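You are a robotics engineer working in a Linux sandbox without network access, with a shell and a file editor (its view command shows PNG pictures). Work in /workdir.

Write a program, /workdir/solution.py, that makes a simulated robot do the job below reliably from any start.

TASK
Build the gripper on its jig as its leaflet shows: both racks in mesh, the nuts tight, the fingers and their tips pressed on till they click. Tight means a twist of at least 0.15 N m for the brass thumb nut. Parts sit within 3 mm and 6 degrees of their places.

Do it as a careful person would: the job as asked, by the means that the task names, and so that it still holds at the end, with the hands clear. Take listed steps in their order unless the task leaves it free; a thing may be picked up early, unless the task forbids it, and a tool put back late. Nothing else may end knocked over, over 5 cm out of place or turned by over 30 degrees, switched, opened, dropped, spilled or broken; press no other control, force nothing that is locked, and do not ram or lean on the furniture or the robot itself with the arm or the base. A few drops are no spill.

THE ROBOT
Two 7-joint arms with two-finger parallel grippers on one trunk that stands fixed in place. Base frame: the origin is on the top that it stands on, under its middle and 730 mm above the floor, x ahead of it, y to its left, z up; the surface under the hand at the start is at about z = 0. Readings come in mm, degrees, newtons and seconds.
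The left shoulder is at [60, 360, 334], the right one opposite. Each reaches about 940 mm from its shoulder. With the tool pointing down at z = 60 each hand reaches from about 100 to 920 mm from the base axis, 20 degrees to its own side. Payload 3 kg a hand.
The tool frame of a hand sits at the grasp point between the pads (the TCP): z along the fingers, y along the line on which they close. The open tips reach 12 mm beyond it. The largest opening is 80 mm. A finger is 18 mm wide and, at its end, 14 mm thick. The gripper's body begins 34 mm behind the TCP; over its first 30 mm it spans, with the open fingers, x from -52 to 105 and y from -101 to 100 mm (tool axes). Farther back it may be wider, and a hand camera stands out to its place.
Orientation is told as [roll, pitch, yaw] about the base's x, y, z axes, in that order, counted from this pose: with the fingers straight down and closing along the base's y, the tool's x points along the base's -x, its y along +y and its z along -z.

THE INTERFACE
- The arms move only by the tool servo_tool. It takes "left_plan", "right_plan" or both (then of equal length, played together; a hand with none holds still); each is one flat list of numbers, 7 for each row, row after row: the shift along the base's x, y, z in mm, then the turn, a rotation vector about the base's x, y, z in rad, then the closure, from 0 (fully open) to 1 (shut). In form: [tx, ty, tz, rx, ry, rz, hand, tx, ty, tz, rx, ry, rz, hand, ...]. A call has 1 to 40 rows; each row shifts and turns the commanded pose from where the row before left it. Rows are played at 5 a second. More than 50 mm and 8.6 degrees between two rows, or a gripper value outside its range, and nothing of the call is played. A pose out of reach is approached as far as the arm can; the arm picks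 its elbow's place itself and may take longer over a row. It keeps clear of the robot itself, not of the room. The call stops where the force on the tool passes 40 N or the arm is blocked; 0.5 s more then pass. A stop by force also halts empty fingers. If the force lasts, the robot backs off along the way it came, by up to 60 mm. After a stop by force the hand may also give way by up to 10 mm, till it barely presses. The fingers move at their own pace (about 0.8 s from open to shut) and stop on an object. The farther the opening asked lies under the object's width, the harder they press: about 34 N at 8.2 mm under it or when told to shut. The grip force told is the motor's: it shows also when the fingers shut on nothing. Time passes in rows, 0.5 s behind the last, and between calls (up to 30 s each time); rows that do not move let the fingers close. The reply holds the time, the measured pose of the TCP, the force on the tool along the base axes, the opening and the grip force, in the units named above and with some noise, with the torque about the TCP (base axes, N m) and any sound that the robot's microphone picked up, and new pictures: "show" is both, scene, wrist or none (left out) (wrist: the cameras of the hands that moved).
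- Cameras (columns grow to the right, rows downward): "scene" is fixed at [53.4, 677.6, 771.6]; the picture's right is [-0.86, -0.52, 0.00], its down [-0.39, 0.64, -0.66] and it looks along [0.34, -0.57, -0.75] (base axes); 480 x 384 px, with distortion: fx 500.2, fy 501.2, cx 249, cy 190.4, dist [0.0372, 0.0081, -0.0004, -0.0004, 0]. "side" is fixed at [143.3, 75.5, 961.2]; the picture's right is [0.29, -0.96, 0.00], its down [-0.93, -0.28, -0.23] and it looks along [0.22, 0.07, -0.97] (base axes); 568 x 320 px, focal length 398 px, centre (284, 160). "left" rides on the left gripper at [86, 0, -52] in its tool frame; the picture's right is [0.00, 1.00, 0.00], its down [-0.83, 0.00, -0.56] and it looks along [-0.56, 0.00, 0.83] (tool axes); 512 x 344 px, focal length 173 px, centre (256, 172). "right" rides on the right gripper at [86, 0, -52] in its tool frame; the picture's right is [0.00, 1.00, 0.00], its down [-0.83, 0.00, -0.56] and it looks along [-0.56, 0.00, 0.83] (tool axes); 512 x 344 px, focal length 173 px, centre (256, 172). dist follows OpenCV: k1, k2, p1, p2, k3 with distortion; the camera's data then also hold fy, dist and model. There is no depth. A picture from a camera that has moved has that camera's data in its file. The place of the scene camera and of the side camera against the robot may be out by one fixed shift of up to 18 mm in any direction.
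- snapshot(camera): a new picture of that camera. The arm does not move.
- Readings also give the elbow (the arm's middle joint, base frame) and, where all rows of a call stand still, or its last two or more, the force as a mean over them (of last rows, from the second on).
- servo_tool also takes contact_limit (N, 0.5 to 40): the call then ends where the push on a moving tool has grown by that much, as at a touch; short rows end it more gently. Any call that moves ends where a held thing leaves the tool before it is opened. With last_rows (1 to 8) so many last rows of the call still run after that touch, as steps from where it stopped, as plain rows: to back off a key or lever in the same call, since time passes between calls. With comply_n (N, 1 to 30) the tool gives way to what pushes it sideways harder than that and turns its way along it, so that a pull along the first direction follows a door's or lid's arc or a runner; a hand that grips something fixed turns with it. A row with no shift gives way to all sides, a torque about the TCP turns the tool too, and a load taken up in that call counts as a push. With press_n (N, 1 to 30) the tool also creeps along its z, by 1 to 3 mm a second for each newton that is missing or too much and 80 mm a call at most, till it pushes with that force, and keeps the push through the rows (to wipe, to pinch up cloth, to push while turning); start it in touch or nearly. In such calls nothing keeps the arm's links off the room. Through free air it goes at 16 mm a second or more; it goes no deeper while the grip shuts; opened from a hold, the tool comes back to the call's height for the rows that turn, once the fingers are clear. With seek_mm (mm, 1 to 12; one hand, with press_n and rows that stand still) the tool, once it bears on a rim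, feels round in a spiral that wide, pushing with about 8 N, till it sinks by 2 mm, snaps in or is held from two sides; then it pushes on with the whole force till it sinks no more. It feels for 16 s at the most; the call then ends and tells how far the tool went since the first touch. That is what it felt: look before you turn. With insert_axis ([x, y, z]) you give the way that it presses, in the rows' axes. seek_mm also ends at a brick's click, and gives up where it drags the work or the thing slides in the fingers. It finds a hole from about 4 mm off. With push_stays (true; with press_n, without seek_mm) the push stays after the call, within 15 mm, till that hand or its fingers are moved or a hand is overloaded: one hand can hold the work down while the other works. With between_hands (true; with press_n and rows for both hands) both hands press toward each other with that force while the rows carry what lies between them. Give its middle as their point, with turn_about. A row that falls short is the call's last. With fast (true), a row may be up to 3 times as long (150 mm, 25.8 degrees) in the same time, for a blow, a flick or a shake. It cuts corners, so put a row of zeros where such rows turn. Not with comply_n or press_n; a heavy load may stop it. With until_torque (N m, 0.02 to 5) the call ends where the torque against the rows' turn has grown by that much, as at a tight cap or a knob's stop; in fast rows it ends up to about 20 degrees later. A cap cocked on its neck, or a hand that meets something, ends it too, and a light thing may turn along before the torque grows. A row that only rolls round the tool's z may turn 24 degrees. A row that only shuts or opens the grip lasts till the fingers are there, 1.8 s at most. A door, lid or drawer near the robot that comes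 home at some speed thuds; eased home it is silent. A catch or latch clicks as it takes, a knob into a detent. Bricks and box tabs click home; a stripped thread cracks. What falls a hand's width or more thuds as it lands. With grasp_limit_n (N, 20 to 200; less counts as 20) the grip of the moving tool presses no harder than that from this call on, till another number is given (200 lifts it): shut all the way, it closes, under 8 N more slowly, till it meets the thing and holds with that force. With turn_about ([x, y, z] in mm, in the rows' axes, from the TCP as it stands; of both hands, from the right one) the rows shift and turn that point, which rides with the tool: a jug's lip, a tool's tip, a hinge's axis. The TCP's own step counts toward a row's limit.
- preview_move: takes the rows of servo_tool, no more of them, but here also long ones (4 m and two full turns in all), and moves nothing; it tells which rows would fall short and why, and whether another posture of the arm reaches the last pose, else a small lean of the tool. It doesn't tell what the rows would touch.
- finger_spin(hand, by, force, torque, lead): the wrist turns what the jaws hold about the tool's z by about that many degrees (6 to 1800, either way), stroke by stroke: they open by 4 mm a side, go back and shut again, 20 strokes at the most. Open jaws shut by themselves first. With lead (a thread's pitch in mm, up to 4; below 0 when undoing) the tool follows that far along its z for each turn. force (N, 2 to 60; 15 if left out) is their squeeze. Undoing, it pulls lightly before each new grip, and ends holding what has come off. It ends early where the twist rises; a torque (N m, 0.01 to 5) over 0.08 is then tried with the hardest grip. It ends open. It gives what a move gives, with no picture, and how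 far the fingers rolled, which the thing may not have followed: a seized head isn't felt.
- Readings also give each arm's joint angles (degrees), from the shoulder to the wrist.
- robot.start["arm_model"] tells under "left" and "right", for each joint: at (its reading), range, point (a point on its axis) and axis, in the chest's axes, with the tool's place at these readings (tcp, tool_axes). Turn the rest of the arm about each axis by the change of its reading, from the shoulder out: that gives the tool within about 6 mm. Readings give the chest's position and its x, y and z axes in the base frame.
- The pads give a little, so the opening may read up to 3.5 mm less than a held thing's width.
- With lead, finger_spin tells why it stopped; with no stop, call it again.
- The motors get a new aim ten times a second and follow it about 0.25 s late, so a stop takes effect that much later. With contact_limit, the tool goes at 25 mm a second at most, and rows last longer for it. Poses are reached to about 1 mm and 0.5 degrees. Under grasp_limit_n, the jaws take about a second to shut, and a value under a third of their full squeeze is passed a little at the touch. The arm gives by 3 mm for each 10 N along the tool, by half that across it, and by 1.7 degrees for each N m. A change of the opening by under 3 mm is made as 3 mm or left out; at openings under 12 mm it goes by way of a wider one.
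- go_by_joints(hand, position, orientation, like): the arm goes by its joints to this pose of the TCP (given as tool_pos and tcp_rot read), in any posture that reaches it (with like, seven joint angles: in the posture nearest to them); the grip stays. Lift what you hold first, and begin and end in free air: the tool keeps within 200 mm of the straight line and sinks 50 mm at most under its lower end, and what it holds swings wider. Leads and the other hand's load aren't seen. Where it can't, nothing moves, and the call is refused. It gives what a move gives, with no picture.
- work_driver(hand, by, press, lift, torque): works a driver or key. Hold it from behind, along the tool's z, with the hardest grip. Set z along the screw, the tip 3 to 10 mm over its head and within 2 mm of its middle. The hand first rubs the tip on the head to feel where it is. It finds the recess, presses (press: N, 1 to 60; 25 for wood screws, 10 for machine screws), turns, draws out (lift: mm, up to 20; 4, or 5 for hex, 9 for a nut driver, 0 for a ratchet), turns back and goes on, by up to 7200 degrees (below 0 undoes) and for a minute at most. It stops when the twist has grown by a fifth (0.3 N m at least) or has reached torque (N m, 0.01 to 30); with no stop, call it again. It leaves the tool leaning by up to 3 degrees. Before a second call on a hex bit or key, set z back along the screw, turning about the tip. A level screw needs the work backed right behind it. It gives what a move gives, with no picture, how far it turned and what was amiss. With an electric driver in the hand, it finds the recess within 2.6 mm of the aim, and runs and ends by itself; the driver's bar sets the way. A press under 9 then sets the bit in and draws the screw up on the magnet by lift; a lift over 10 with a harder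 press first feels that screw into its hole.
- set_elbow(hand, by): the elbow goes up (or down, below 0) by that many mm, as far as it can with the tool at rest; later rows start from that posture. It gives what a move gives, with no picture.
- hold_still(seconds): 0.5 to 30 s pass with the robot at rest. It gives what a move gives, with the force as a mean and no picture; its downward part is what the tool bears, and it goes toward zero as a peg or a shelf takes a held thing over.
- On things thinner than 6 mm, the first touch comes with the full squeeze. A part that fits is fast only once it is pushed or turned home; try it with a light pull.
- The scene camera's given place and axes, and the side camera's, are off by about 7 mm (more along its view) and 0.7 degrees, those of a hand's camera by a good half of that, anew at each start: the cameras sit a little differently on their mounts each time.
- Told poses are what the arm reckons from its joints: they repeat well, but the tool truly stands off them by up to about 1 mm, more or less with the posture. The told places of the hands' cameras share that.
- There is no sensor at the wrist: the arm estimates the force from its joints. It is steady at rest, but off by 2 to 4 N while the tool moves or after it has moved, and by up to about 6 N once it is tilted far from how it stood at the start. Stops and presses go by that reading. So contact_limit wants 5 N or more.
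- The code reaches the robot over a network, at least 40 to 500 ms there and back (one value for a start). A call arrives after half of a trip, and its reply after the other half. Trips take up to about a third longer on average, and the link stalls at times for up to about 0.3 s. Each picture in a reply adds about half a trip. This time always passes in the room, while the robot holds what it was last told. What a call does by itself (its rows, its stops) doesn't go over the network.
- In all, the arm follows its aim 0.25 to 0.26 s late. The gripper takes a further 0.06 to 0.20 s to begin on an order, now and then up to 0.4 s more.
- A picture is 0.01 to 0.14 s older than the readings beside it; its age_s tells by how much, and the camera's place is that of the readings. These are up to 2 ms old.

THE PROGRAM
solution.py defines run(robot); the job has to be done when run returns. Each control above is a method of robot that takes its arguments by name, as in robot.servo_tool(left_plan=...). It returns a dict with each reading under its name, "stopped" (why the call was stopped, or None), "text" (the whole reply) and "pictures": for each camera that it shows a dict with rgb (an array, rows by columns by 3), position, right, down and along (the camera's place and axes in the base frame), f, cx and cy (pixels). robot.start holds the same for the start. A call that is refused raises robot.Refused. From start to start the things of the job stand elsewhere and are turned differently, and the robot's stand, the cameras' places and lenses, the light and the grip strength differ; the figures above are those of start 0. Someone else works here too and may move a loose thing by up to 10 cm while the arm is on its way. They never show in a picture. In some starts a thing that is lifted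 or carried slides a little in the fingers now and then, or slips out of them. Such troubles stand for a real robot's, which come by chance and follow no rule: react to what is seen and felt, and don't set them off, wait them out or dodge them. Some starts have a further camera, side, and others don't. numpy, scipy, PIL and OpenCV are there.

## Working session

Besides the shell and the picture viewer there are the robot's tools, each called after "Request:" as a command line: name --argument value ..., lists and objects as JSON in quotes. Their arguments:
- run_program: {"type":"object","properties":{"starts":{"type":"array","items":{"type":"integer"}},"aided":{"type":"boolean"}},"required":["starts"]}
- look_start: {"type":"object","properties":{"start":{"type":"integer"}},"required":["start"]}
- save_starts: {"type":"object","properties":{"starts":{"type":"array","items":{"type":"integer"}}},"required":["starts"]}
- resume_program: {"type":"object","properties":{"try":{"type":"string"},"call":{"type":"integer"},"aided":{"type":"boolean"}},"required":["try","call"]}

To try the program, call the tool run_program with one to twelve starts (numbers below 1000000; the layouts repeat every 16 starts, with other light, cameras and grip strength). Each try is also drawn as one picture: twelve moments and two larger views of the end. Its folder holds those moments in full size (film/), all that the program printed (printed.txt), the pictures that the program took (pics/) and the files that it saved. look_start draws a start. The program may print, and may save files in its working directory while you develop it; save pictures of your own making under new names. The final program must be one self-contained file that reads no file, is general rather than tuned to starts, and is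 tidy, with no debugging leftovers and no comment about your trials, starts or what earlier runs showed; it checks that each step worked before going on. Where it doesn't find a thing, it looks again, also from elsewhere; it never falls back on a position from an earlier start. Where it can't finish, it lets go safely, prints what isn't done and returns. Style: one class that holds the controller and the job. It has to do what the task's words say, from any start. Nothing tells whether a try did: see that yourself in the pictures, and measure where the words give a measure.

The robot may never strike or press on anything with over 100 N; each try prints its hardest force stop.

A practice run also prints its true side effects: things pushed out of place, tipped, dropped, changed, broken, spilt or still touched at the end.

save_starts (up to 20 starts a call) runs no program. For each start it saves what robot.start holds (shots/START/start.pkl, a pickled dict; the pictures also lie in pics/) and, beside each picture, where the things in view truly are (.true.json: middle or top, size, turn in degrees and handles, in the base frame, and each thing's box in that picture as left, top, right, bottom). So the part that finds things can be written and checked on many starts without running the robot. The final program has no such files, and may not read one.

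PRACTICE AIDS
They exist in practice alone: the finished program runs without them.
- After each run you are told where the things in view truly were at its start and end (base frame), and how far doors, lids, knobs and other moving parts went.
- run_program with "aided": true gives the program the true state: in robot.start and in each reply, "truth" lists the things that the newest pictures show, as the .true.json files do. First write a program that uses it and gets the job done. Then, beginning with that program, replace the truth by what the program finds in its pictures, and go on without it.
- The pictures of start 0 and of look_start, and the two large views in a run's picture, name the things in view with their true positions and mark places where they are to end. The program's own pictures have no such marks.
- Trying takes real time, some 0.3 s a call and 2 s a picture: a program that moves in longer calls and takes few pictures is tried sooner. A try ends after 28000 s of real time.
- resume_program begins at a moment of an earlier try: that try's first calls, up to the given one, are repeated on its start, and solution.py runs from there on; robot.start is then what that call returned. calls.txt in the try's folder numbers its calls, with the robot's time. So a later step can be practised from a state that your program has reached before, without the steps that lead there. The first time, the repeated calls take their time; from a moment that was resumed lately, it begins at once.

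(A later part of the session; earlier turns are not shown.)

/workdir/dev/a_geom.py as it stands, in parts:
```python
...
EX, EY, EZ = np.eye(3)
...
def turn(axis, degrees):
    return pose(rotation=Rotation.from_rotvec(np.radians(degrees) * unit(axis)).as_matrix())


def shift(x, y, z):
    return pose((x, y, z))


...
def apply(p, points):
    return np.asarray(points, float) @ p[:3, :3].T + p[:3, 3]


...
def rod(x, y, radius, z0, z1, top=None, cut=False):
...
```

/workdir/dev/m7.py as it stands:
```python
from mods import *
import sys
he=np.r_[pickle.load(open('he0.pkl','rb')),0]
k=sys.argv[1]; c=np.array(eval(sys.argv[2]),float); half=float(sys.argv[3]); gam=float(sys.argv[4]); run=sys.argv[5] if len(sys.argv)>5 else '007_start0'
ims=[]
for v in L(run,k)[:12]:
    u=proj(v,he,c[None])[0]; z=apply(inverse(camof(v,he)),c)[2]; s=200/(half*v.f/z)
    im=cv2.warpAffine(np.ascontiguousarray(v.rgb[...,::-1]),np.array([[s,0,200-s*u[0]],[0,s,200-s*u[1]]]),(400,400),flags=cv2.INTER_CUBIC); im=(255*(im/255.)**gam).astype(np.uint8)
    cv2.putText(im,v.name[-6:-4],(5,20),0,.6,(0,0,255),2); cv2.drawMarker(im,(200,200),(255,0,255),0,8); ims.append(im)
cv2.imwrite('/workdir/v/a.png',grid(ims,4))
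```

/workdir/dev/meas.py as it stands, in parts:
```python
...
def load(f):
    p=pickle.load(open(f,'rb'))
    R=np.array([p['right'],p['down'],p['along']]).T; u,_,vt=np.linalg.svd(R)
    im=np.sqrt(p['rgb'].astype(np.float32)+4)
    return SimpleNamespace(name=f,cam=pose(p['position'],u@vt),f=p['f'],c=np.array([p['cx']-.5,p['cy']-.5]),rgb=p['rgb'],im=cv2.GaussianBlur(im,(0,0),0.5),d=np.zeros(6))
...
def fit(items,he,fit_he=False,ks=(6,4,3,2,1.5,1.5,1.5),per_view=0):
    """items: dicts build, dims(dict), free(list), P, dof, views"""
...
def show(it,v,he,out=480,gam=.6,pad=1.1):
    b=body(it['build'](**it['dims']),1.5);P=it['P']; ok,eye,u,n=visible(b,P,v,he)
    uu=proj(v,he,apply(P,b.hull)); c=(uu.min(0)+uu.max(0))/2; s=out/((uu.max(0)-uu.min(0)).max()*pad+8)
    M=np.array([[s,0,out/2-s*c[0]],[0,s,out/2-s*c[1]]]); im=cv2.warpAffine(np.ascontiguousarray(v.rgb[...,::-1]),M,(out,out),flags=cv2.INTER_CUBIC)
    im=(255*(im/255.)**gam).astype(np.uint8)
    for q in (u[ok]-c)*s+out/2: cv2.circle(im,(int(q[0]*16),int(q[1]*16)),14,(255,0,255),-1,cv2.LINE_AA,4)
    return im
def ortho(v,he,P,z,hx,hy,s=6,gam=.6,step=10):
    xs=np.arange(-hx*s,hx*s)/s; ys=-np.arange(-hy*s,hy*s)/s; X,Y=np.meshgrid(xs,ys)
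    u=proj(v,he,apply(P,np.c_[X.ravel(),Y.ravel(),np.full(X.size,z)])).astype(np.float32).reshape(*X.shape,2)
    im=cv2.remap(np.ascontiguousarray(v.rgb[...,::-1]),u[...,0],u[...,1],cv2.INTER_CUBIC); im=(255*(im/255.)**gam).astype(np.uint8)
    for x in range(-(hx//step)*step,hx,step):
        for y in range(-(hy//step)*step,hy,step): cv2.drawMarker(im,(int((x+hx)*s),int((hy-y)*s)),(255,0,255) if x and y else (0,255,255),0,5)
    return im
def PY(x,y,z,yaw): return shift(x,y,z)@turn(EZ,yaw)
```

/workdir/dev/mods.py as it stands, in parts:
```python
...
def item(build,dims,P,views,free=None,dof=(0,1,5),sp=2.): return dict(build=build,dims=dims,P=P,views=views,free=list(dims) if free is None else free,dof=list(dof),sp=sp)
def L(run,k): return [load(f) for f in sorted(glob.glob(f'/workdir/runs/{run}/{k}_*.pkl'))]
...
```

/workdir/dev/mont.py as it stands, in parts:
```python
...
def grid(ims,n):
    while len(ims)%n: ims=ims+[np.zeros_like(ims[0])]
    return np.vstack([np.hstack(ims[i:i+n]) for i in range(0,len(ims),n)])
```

View /workdir/v/a.png

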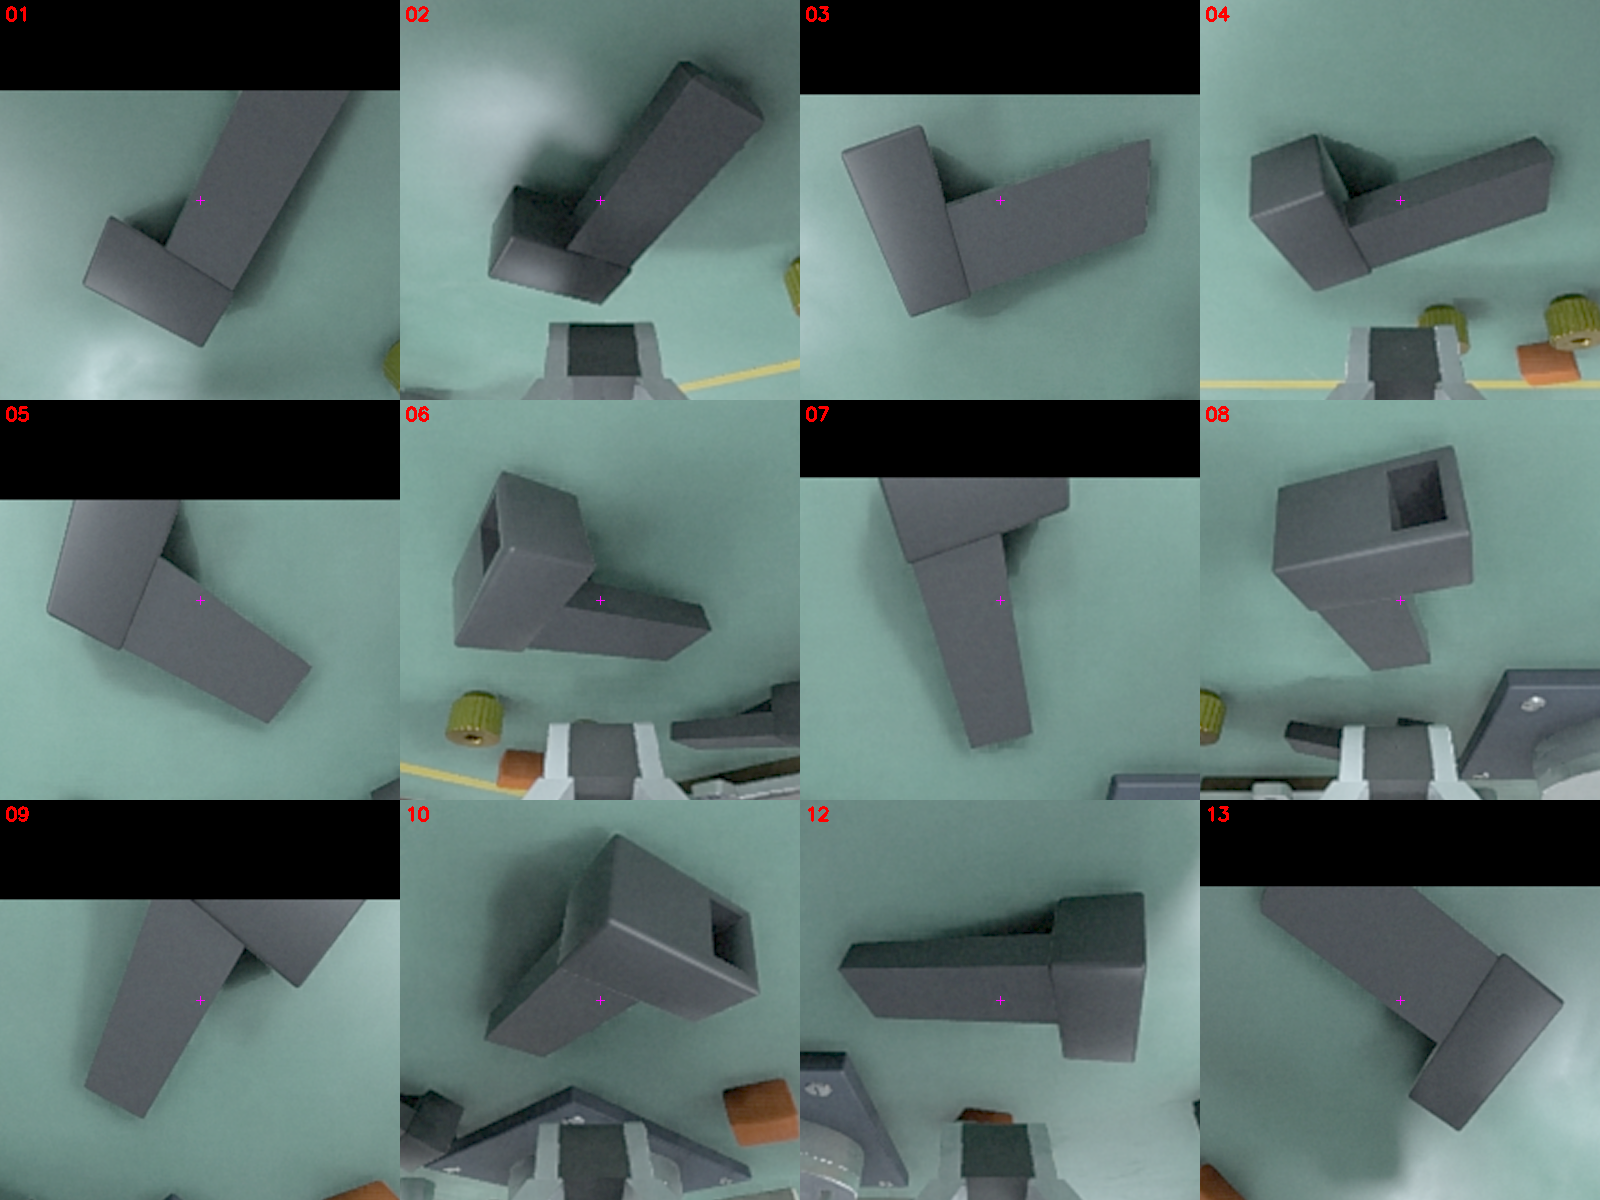

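```bash
cd /workdir/dev; cat > m9.py <<'E'
from mods import *
he=np.r_[pickle.load(open('he0.pkl','rb')),0]
vs=L('007_start0','finger')
P=shift(297,68,6)@turn(EZ,14)@turn(EY,103)@shift(0,0,-31)
it=item(finger,dict(x0=-9.5,x1=9.5,y0=-16,y1=16,h=15,bx0=-9.3,bx1=-1.5,by0=-15.7,by1=2,H=62,sx0=-6.5,sx1=6.5,sy0=4,sy1=13),P,vs,[],dof=(0,1,2,3,4,5),sp=1.5)
fit([it],he,ks=(8,6,4,3),per_view=5)
it['free']=[k for k in it['dims'] if k not in('x0','y0')]
fit([it],he,ks=(4,3,3,2,2,1.5,1.5,1.5),per_view=5)
print([np.round(v.d[:3],1) for v in vs]); print(np.round(it['P'],3))
print(apply(it['P'],it['b'].hull).round(1))
cv2.imwrite('/workdir/v/b.png',grid([show(it,v,he,400,.55) for v in vs[:12]],4))
E
python m9.py; python m7.py tip "(300,161,8)" 25 0.8
```

```text
finger res 0.45 [269.61  60.41  12.25] [-178.99   76.52 -164.1 ] {}
finger res 0.13 [269.33  60.1   12.04] [ 179.74   77.59 -165.82] {'x1': 8.36, 'y1': 16.24, 'h': 15.9, 'bx0': -8.98, 'bx1': -0.96, 'by0': -15.17, 'by1': 2.93, 'H': 61.02, 'sx0': -6.72, 'sx1': 5.89, 'sy0': 4.48, 'sy1': 13.15}
[array([-0.2, -0.3, -0.2]), array([ 0.1, -0. ,  0.2]), array([-0. , -0.3, -0.4]), array([-0.3, -0.1,  0.2]), array([-0.1, -0.2, -0.2]), array([-0.3, -0. , -0.1]), array([-0.1, -0. , -0. ]), array([-0.5, -0.3,  0. ]), array([ 0.3,  0.5, -0.2]), array([0.2, 0.3, 0.2]), array([0.4, 0.1, 0.3]), array([0.1, 0.2, 0.1]), array([0.5, 0.1, 0.1])]
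[[-2.08000e-01 -2.49000e-01  9.46000e-01  2.69329e+02]
 [-5.30000e-02  9.68000e-01  2.44000e-01  6.00960e+01]
 [-9.77000e-01  1.00000e-03 -2.15000e-01  1.20400e+01]
 [ 0.00000e+00  0.00000e+00  0.00000e+00  1.00000e+00]]
[[ 2.753e+02  4.510e+01  2.130e+01]
 [ 2.716e+02  4.420e+01  3.900e+00]
 [ 2.635e+02  7.540e+01  3.900e+00]
 [ 2.673e+02  7.630e+01  2.130e+01]
 [ 2.903e+02  4.900e+01  1.790e+01]
 [ 2.866e+02  4.800e+01  4.000e-01]
 [ 2.786e+02  7.930e+01  5.000e-01]
 [ 2.823e+02  8.020e+01  1.790e+01]
 [ 3.327e+02  6.070e+01  7.700e+00]
 [ 3.310e+02  6.030e+01 -2.000e-01]
 [ 3.265e+02  7.790e+01 -1.000e-01]
 [ 3.282e+02  7.830e+01  7.700e+00]]
```

View /workdir/v/b.png

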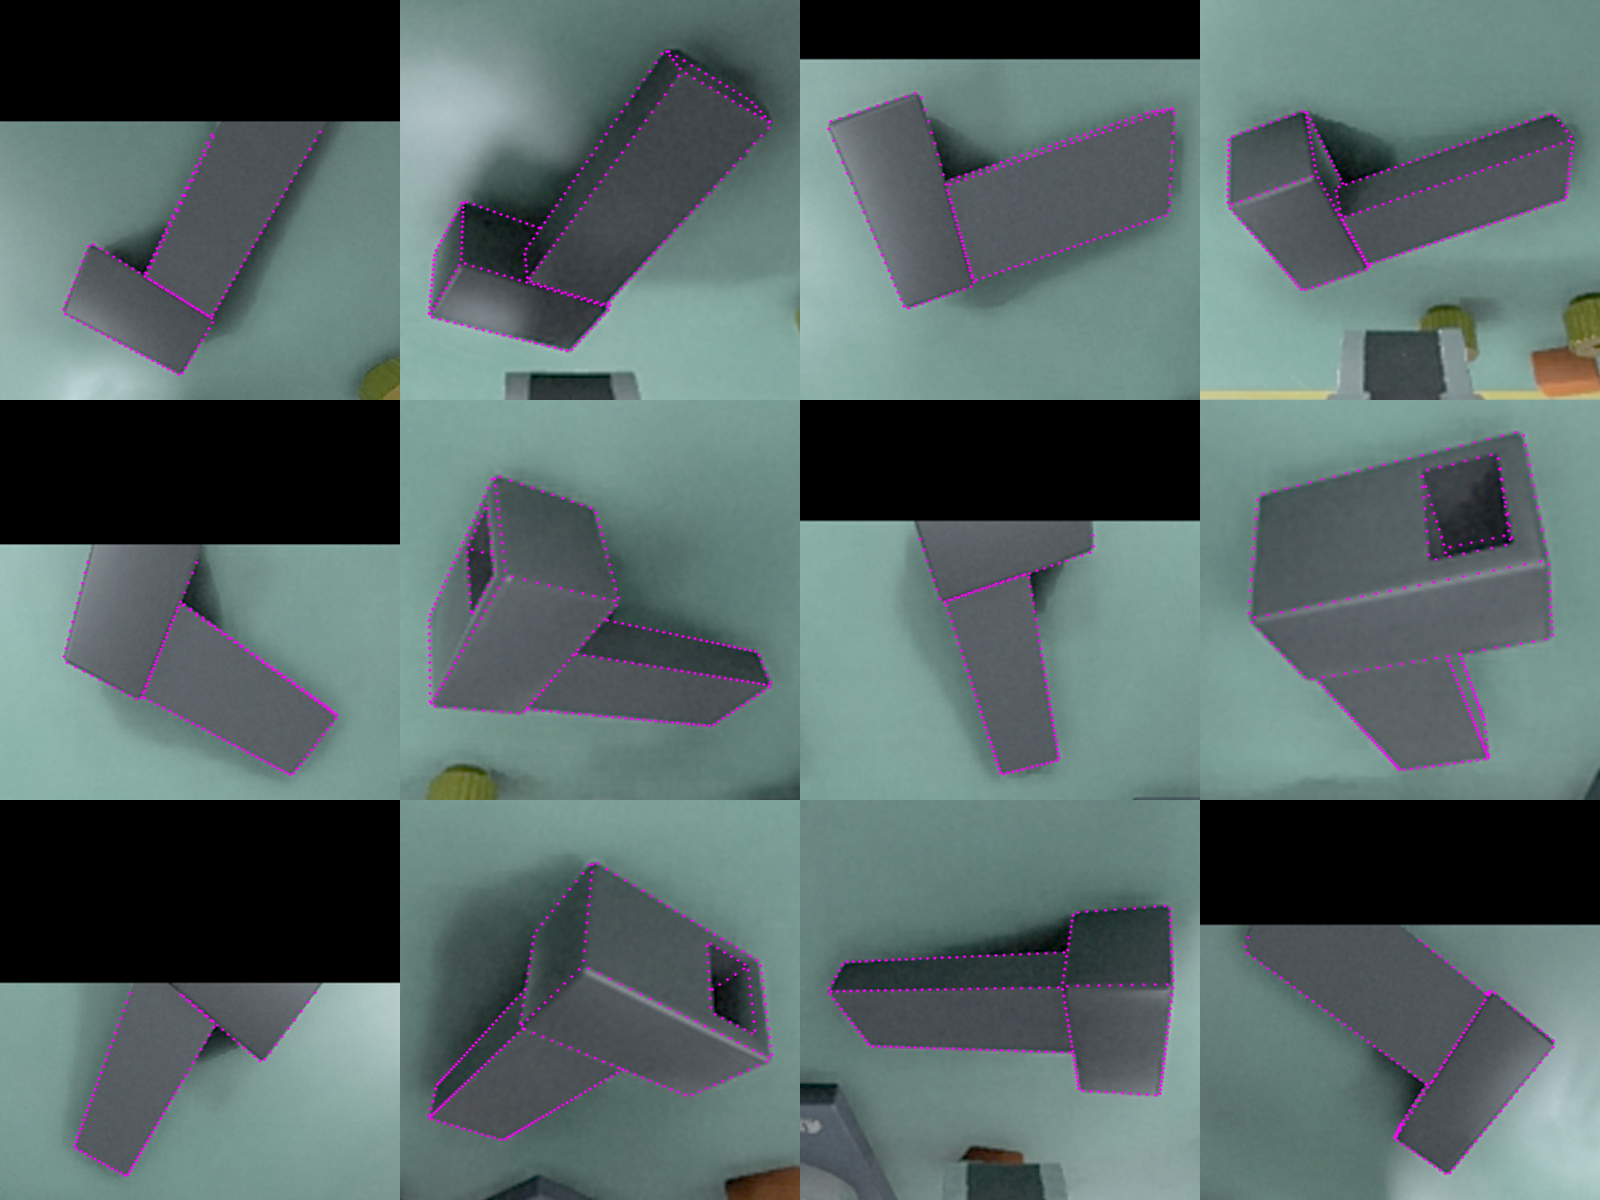

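View /workdir/v/a.png

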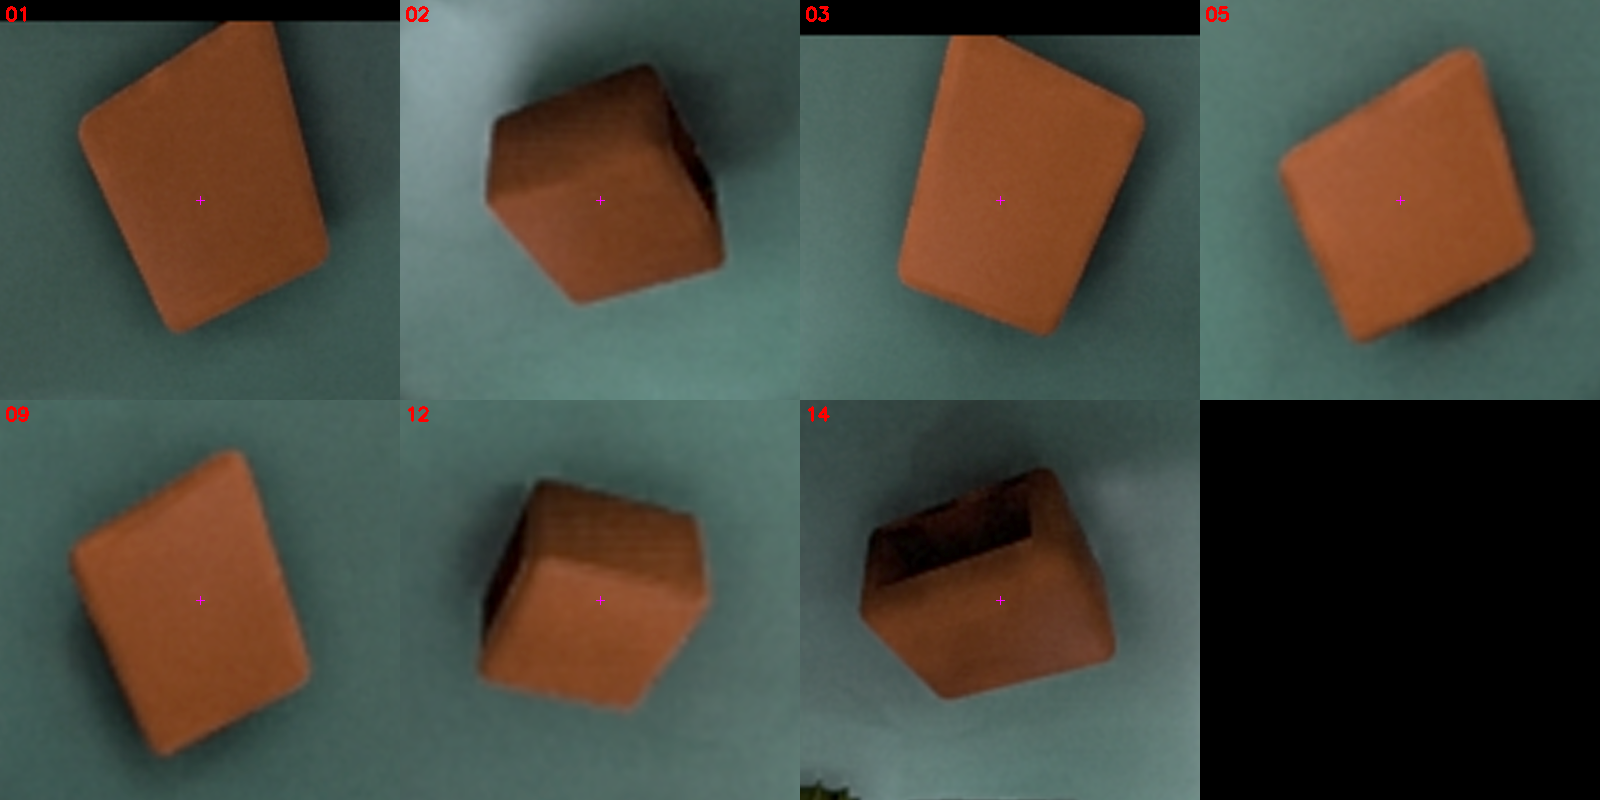

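```bash
cd /workdir/dev; cat > m10.py <<'E'
from mods import *
he=np.r_[pickle.load(open('he0.pkl','rb')),0]
vs=L('007_start0','tip')
P=shift(300,161,7.5)@turn(EZ,161)@turn(EY,90)@shift(0,0,-11)
it=item(tip,dict(a=7.3,b=12.3,h=22,sa=4.3,sb=9.3),P,vs,[],dof=(0,1,2,5),sp=1.5)
fit([it],he,ks=(8,6,4,3),per_view=5)
it['free']=[k for k in it['dims']]
fit([it],he,ks=(4,3,3,2,2,1.5,1.5,1.5),per_view=5)
print(apply(it['P'],it['b'].hull).round(1))
ims=[show(it,v,he,400,.7) for v in vs[:12]]
cv2.imwrite('/workdir/v/b.png',grid(ims,4))
E
python m10.py; python m7.py pinion "(270,248,12)" 22 0.7 004_start0; cp ../v/a.png ../v/c.png; python m7.py motor "(509,129,32)" 42 0.7; cp ../v/a.png ../v/d.png;  python m7.py nut "(314,-14,8)" 18 0.7; python - <<'E'
import cv2,numpy as np
a=[cv2.imread(f'/workdir/v/{k}.png') for k in 'bcda']
print([x.shape for x in a])
cv2.imwrite('/workdir/v/a.png',cv2.resize(np.vstack([a[0][400:800],a[1][:800],a[2][:800],a[3][:400]]),None,fx=.75,fy=.75,interpolation=cv2.INTER_AREA))
E
```

```text
tip res 0.42 [311.47 157.52   6.52] [-160.53   90.      0.  ] {}
tip res 0.22 [311.74 157.49   7.75] [-160.57   90.      0.  ] {'a': 6.08, 'b': 12.45, 'h': 21.99, 'sa': 4.35, 'sb': 9.35}
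[[315.9 169.2  13.8]
 [315.9 169.2   1.7]
 [307.6 145.7   1.7]
 [307.6 145.7  13.8]
 [295.1 176.5  13.8]
 [295.1 176.5   1.7]
 [286.9 153.1   1.7]
 [286.9 153.1  13.8]]
[(800, 1600, 3), (400, 1600, 3), (1200, 1600, 3), (1200, 1600, 3)]<sys>:0: UserWarning: Gimbal lock detected. Setting third angle to zero since it is not possible to uniquely determine all angles.
```

View /workdir/v/a.png

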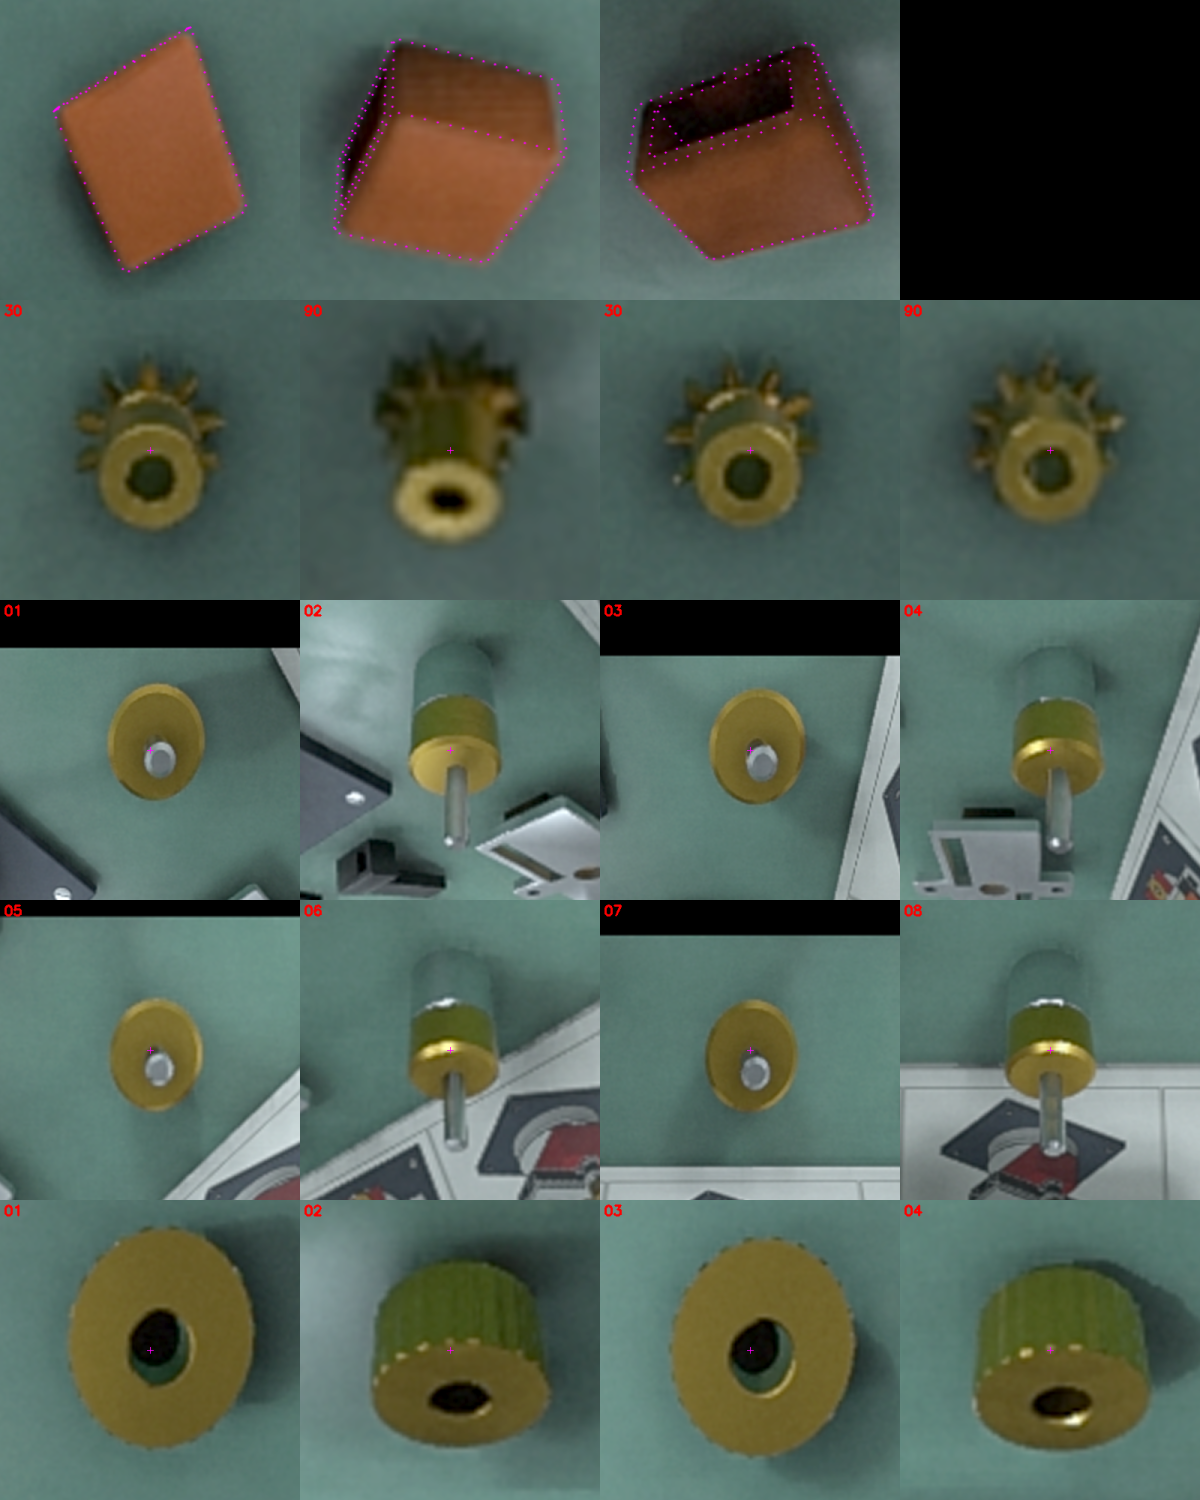

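```bash
cd /workdir/dev; cat > m11.py <<'E'
from mods import *
he=np.r_[pickle.load(open('he0.pkl','rb')),0]
def motor(r,h0,h,c,sr,H): return [rod(0,0,r,0,h0),rod(0,0,r+.05,h0,h-c),rod(0,0,r,h-c,h,r-c),rod(0,0,sr,h,H)]
def motor(r,h0,h,sr,H): return [rod(0,0,r-.6,0,h0),rod(0,0,r,h0,h),rod(0,0,sr,h,H)]
ims=[]
for b,d,P,vs,dof in ((motor,dict(r=12.5,h0=24,h=40,sr=3,H=63),PY(511,130,0,0),L('007_start0','motor'),(0,1)),(nut,dict(r=10,h=16,sr=3),PY(315,-14,0,0),L('007_start0','nut'),(0,1)),(pinion,dict(r=7,h=24,sr=3.2,rr=7.5,th=8,tr=11.5,tb=1.5,tt=.5),PY(270.5,248,0,-47),L('004_start0','pinion'),(0,1,5))):
    it=item(b,d,P,vs,[],dof=dof,sp=1.5)
    fit([it],he,ks=(6,4,3),per_view=5)
    it['free']=[k for k in it['dims']]
    fit([it],he,ks=(4,3,3,2,2,1.5,1.5,1.5),per_view=5)
    ims+=[show(it,v,he,400,.7) for v in vs[:4]]
cv2.imwrite('/workdir/v/b.png',grid(ims,4))
E
python m11.py; ls ../runs/003_start0; python - <<'E'
import pickle,cv2,numpy as np
ims=[]
for n in ('p2_22','p2_124'):
    p=pickle.load(open(f'/workdir/runs/003_start0/{n}.pkl','rb')); ims.append(cv2.resize(p['rgb'][...,::-1],None,fx=1.5,fy=1.5)); print(p['position'],p['along'])
cv2.imwrite('/workdir/v/a.png',np.hstack(ims))
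E
```

```text
motor res 0.38 [510.71 128.92   0.  ] [0. 0. 0.] {}
motor res 0.24 [510.71 128.89   0.  ] [0. 0. 0.] {'r': 12.45, 'h0': 24.79, 'h': 38.97, 'sr': 3.05, 'H': 62.26}
nut res 0.42 [315.16 -14.03   0.  ] [0. 0. 0.] {}
nut res 0.22 [315.17 -14.05   0.  ] [0. 0. 0.] {'r': 9.81, 'h': 15.83, 'sr': 3.27}
pinion res 0.62 [270.52 247.54   0.  ] [  0.     0.   -50.74] {}
pinion res 0.42 [270.4  247.55   0.  ] [  0.     0.   -57.84] {'r': 7.07, 'h': 23.11, 'sr': 3.19, 'rr': 7.63, 'th': 5.71, 'tr': 9.9, 'tb': 1.78, 'tt': -0.07}
all.pkl
all.png
calls.txt
film
film.png
p0_124.pkl
p0_124.png
p0_22.pkl
p0_22.png
p0_226.pkl
p0_226.png
p0_328.pkl
p0_328.png
p1_124.pkl
p1_124.png
p1_22.pkl
p1_22.png
p1_226.pkl
p1_226.png
p1_328.pkl
p1_328.png
p2_124.pkl
p2_124.png
p2_22.pkl
p2_22.png
p2_226.pkl
p2_226.png
p2_328.pkl
p2_328.png
pics
printed.txt
solution.py
[470.5  23.1 154.4] [ 0.8512  0.0023 -0.525 ]
[469.6 124.8 154.1] [ 0.8539 -0.0088 -0.5203]
```

View /workdir/v/b.png

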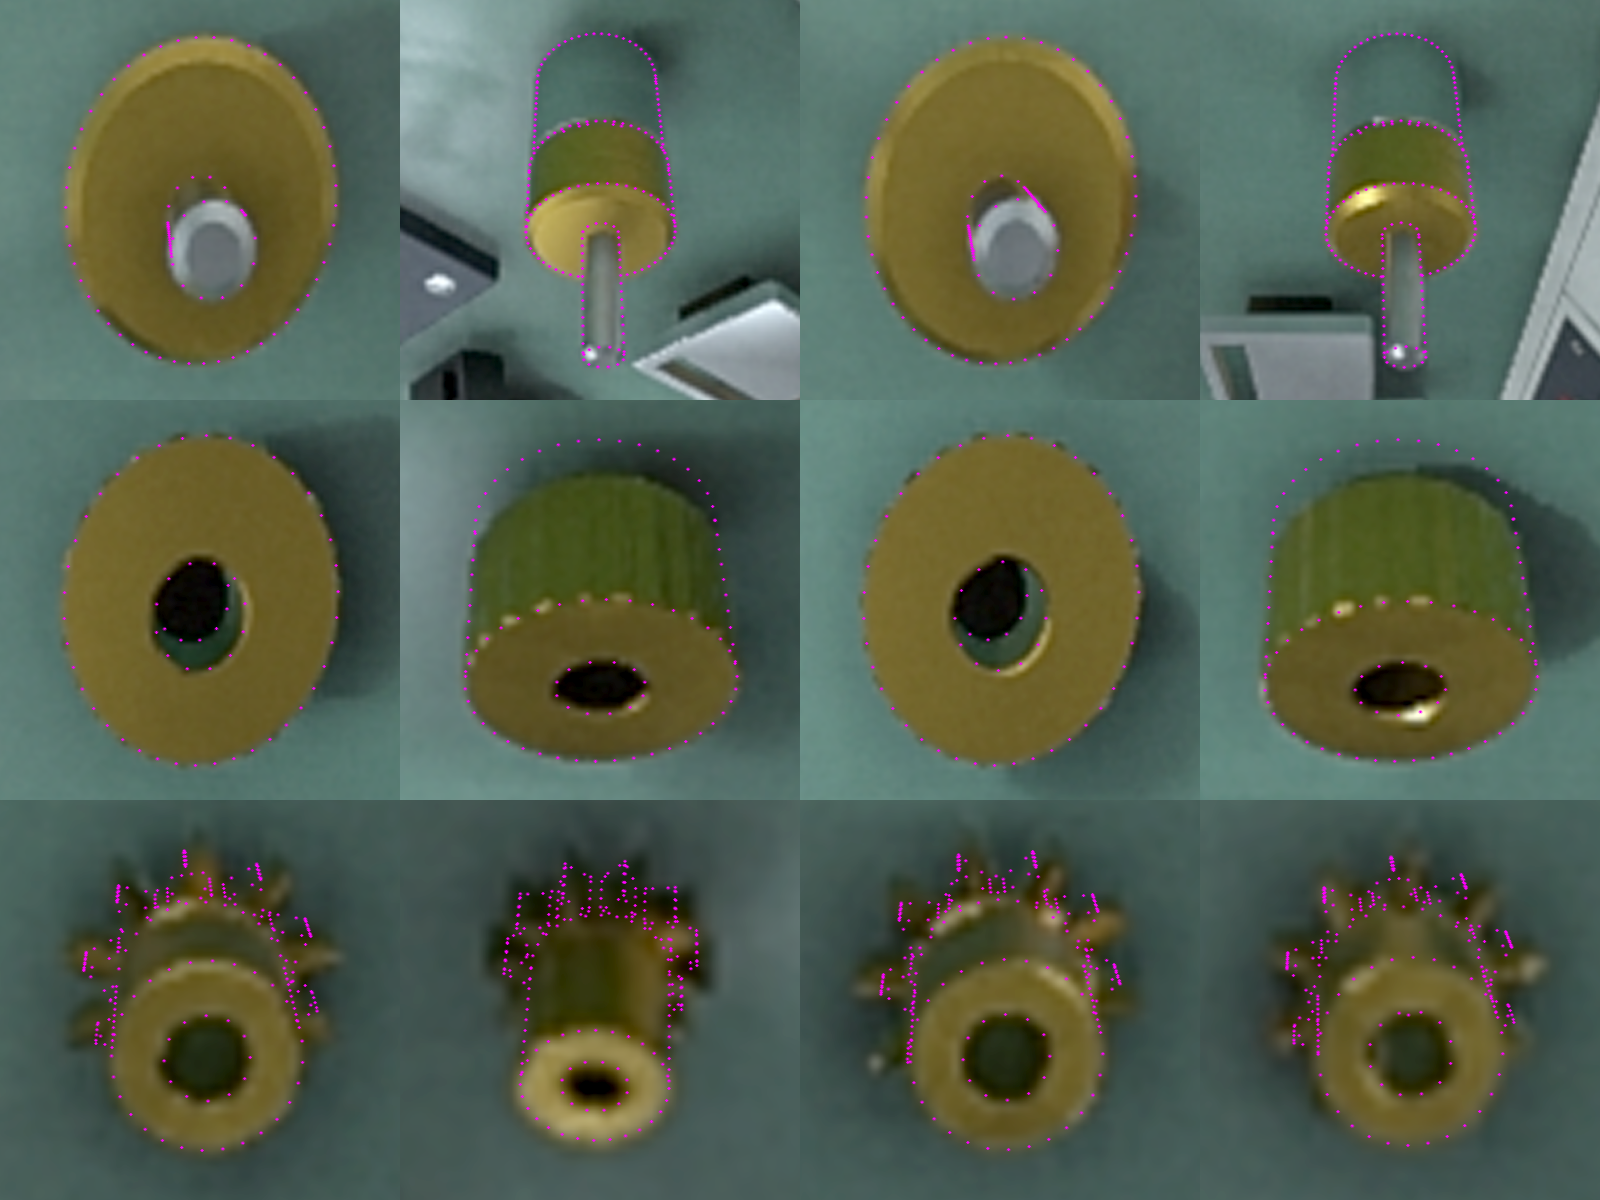

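View /workdir/v/a.png

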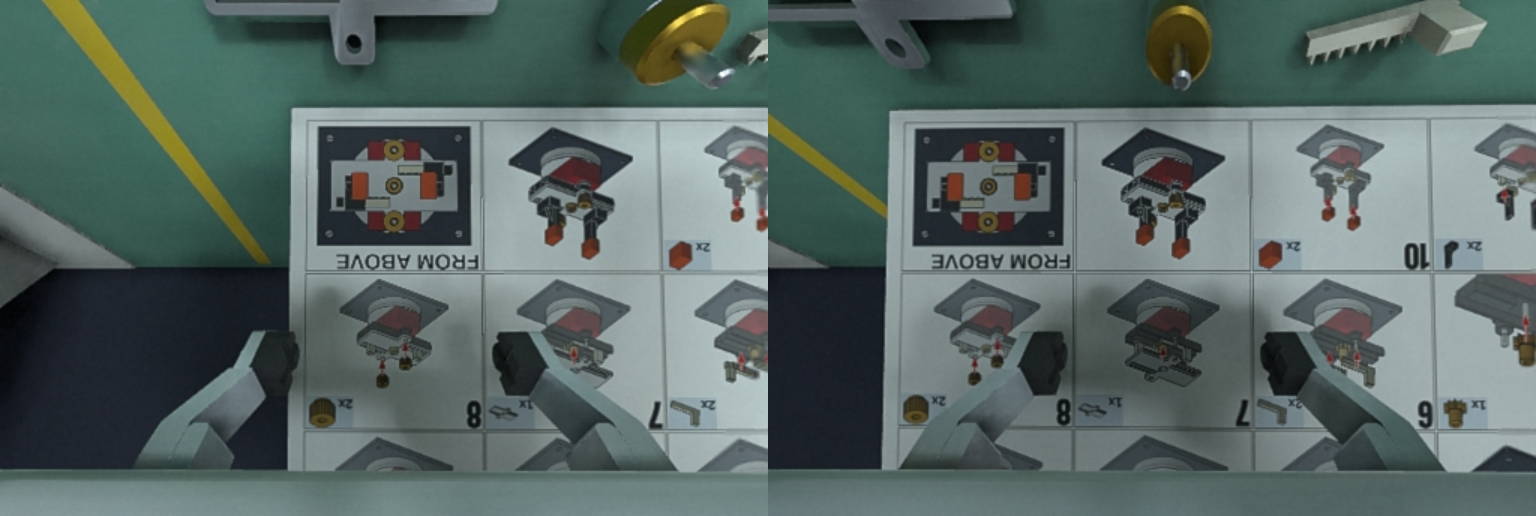

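```bash
cd /workdir/dev; python - <<'E'
import pickle,cv2,numpy as np
ims=[]
for n,c in (('p2_22',[(318,127),(470,127),(471,246),(317,245)]),('p2_124',[(914-768,128),(1063-768,127),(1063-768,246),(913-768,246)])):
    p=pickle.load(open(f'/workdir/runs/003_start0/{n}.pkl','rb'))
    src=(np.array(c,np.float32)+.5)/1.5-.5
    s=5.5
    dst=np.array([(-70,-55),(70,-55),(70,55),(-70,55)],np.float32)*s+[400,320]
    H=cv2.getPerspectiveTransform(src.astype(np.float32),dst.astype(np.float32))
    im=cv2.warpPerspective(np.ascontiguousarray(p['rgb'][...,::-1]),H,(800,640),flags=cv2.INTER_LANCZOS4); im=(255*(im/255.)**.6).astype(np.uint8)
    for x in range(-60,61,10):
        for y in (-15,0,15): cv2.drawMarker(im,(int(400+x*s),int(320+y*s)),(255,0,255),0,5)
    ims.append(im)
cv2.imwrite('/workdir/v/a.png',np.hstack(ims))
E
```

```text
(no output)
```

View /workdir/v/a.png

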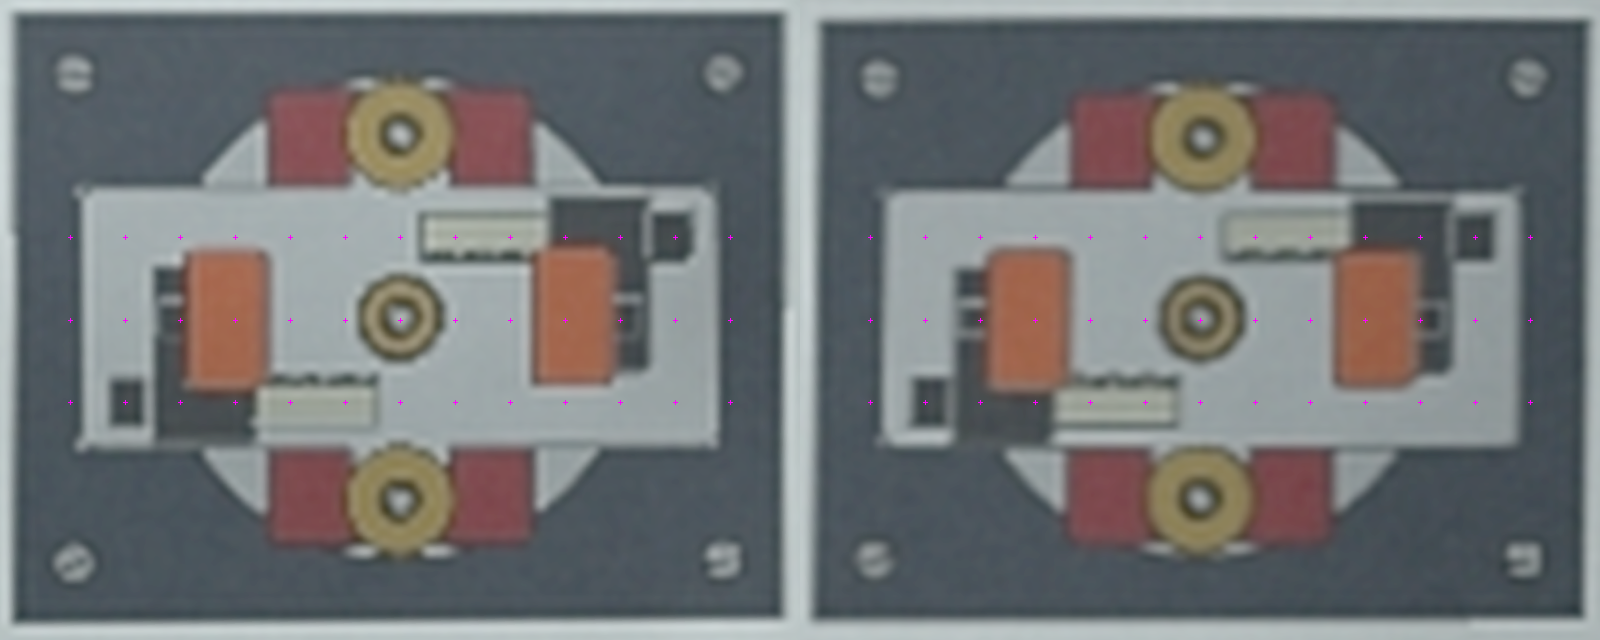

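```bash
cd /workdir; cut -c1-230 runs/007_start0/printed.txt | head -50; python - <<'E'
import pickle,numpy as np
d=pickle.load(open('/workdir/shots/0/start.pkl','rb')); m=d['arm_model']['left']
for k,v in m.items(): print(k,v)
E
```

```text
no route [390. 164. 158.] every row is in reach
no route [353. 175. 152.] every row is in reach
no route [315. 256.  69.] every row is in reach
no route [388. 299.  55.] every row is in reach
no route [394. 314.  55.] every row is in reach
no route [388. 329.  55.] every row is in reach
no route [315. 372.  69.] every row is in reach
no route [297. 149.  68.] every row is in reach
no route [304. 157.  62.] every row is in reach
no route [325. 161.  46.] every row is in reach
no route [318. 179.  46.] every row is in reach
no route [300. 243.  58.] every row is in reach
no route [241. 220.  38.] every row is in reach
no route [211. 189.  42.] every row is in reach
no route [241. 219.  37.] every row is in reach
no route [270. 168.  87.] every row is in reach
no route [270. 223.  50.] left hand would fall short: row 9 (row 9: joint 2, 4 at its end (1 is at the shoulder); short by 198.0 mm and 0.0 degrees; another posture of the arm 
no route [328. 190.  62.] left hand would fall short: row 9 (row 9: joint 2, 4 at its end (1 is at the shoulder); short by 198.0 mm and 0.0 degrees; another posture of the arm 
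no route [288. 230.  50.] left hand would fall short: row 9 (row 9: joint 2, 4 at its end (1 is at the shoulder); short by 198.0 mm and 0.0 degrees; another posture of the arm 
no route [350. 248.  87.] left hand would fall short: row 9 (row 9: joint 2, 4 at its end (1 is at the shoulder); short by 198.0 mm and 0.0 degrees; another posture of the arm 
no route [310. 248.  37.] left hand would fall short: row 9 (row 9: joint 2, 4 at its end (1 is at the shoulder); short by 198.0 mm and 0.0 degrees; another posture of the arm 
no route [328. 306.  62.] left hand would fall short: row 9 (row 9: joint 2, 4 at its end (1 is at the shoulder); short by 198.0 mm and 0.0 degrees; another posture of the arm 
no route [299. 277.  37.] left hand would fall short: row 9 (row 9: joint 2, 4 at its end (1 is at the shoulder); short by 198.0 mm and 0.0 degrees; another posture of the arm 
no route [270. 330.  62.] left hand would fall short: row 9 (row 9: joint 2, 4 at its end (1 is at the shoulder); short by 198.0 mm and 0.0 degrees; another posture of the arm 
no route [270. 288.  37.] left hand would fall short: row 9 (row 9: joint 2, 4 at its end (1 is at the shoulder); short by 198.0 mm and 0.0 degrees; another posture of the arm 
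no route [211. 307.  42.] left hand would fall short: row 9 (row 9: joint 2, 4 at its end (1 is at the shoulder); short by 198.0 mm and 0.0 degrees; another posture of the arm 
no route [241. 277.  37.] left hand would fall short: row 9 (row 9: joint 2, 4 at its end (1 is at the shoulder); short by 198.0 mm and 0.0 degrees; another posture of the arm 
no route [509. 135.  89.] every row is in reach
no route [332.   4.  46.] every row is in reach
no route [314.  70.  38.] every row is in reach
no route [482.  85.  87.] every row is in reach
no route [482.  11.  66.] every row is in reach
at [-16.29, -24.2, -0.41, 145.47, -0.15, 58.74, -16.49]
range [[-164.0, 164.0], [-99.0, 99.0], [-164.0, 164.0], [6.0, 174.0], [-164.0, 164.0], [-33.0, 179.0], [-209.0, 119.0]]
point [[60.0, 360.0, 0.0], [60.0, 360.0, 0.0], [-64.3, 323.7, 288.3], [7.7, 345.3, 322.1], [363.3, 451.4, 193.2], [363.3, 451.4, 193.2], [447.6, 476.4, 86.2]]
axis [[0.0, 0.0, -1.0], [-0.2805, 0.9599, 0.0], [0.3935, 0.115, -0.9121], [-0.2867, 0.958, -0.0029], [-0.8192, -0.2436, 0.5191], [-0.2854, 0.9584, -0.0006], [0.0, 0.0006, 1.0]]
slides [False, False, False, False, False, False, False]
tcp [447.6, 476.3, -13.8]
tool_axes [[-1.0, -0.0017, 0.0], [-0.0017, 1.0, -0.0006], [0.0, -0.0006, -1.0]]
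```

```bash
cd /workdir/dev; cat > m12.py <<'E'
from mods import *
def lv(s,c):
    p=pickle.load(open(f'/workdir/shots/{s}/start.pkl','rb'))['pictures'][c]; pickle.dump(p,open('/tmp/t.pkl','wb')); return load('/tmp/t.pkl')
he=np.zeros(7)
ims=[]
for s,c,z in((0,'left',0),(0,'scene',0)):
    im=ortho(lv(s,c),he,PY(0,0,0,-90)@shift(-200,400,0),z,600,500,1,step=100,gam=.7); ims.append(cv2.resize(im,None,fx=.65,fy=.65))
cv2.imwrite('/workdir/v/a.png',grid(ims,2))
E
python m12.py
```

```text
(no output)
```

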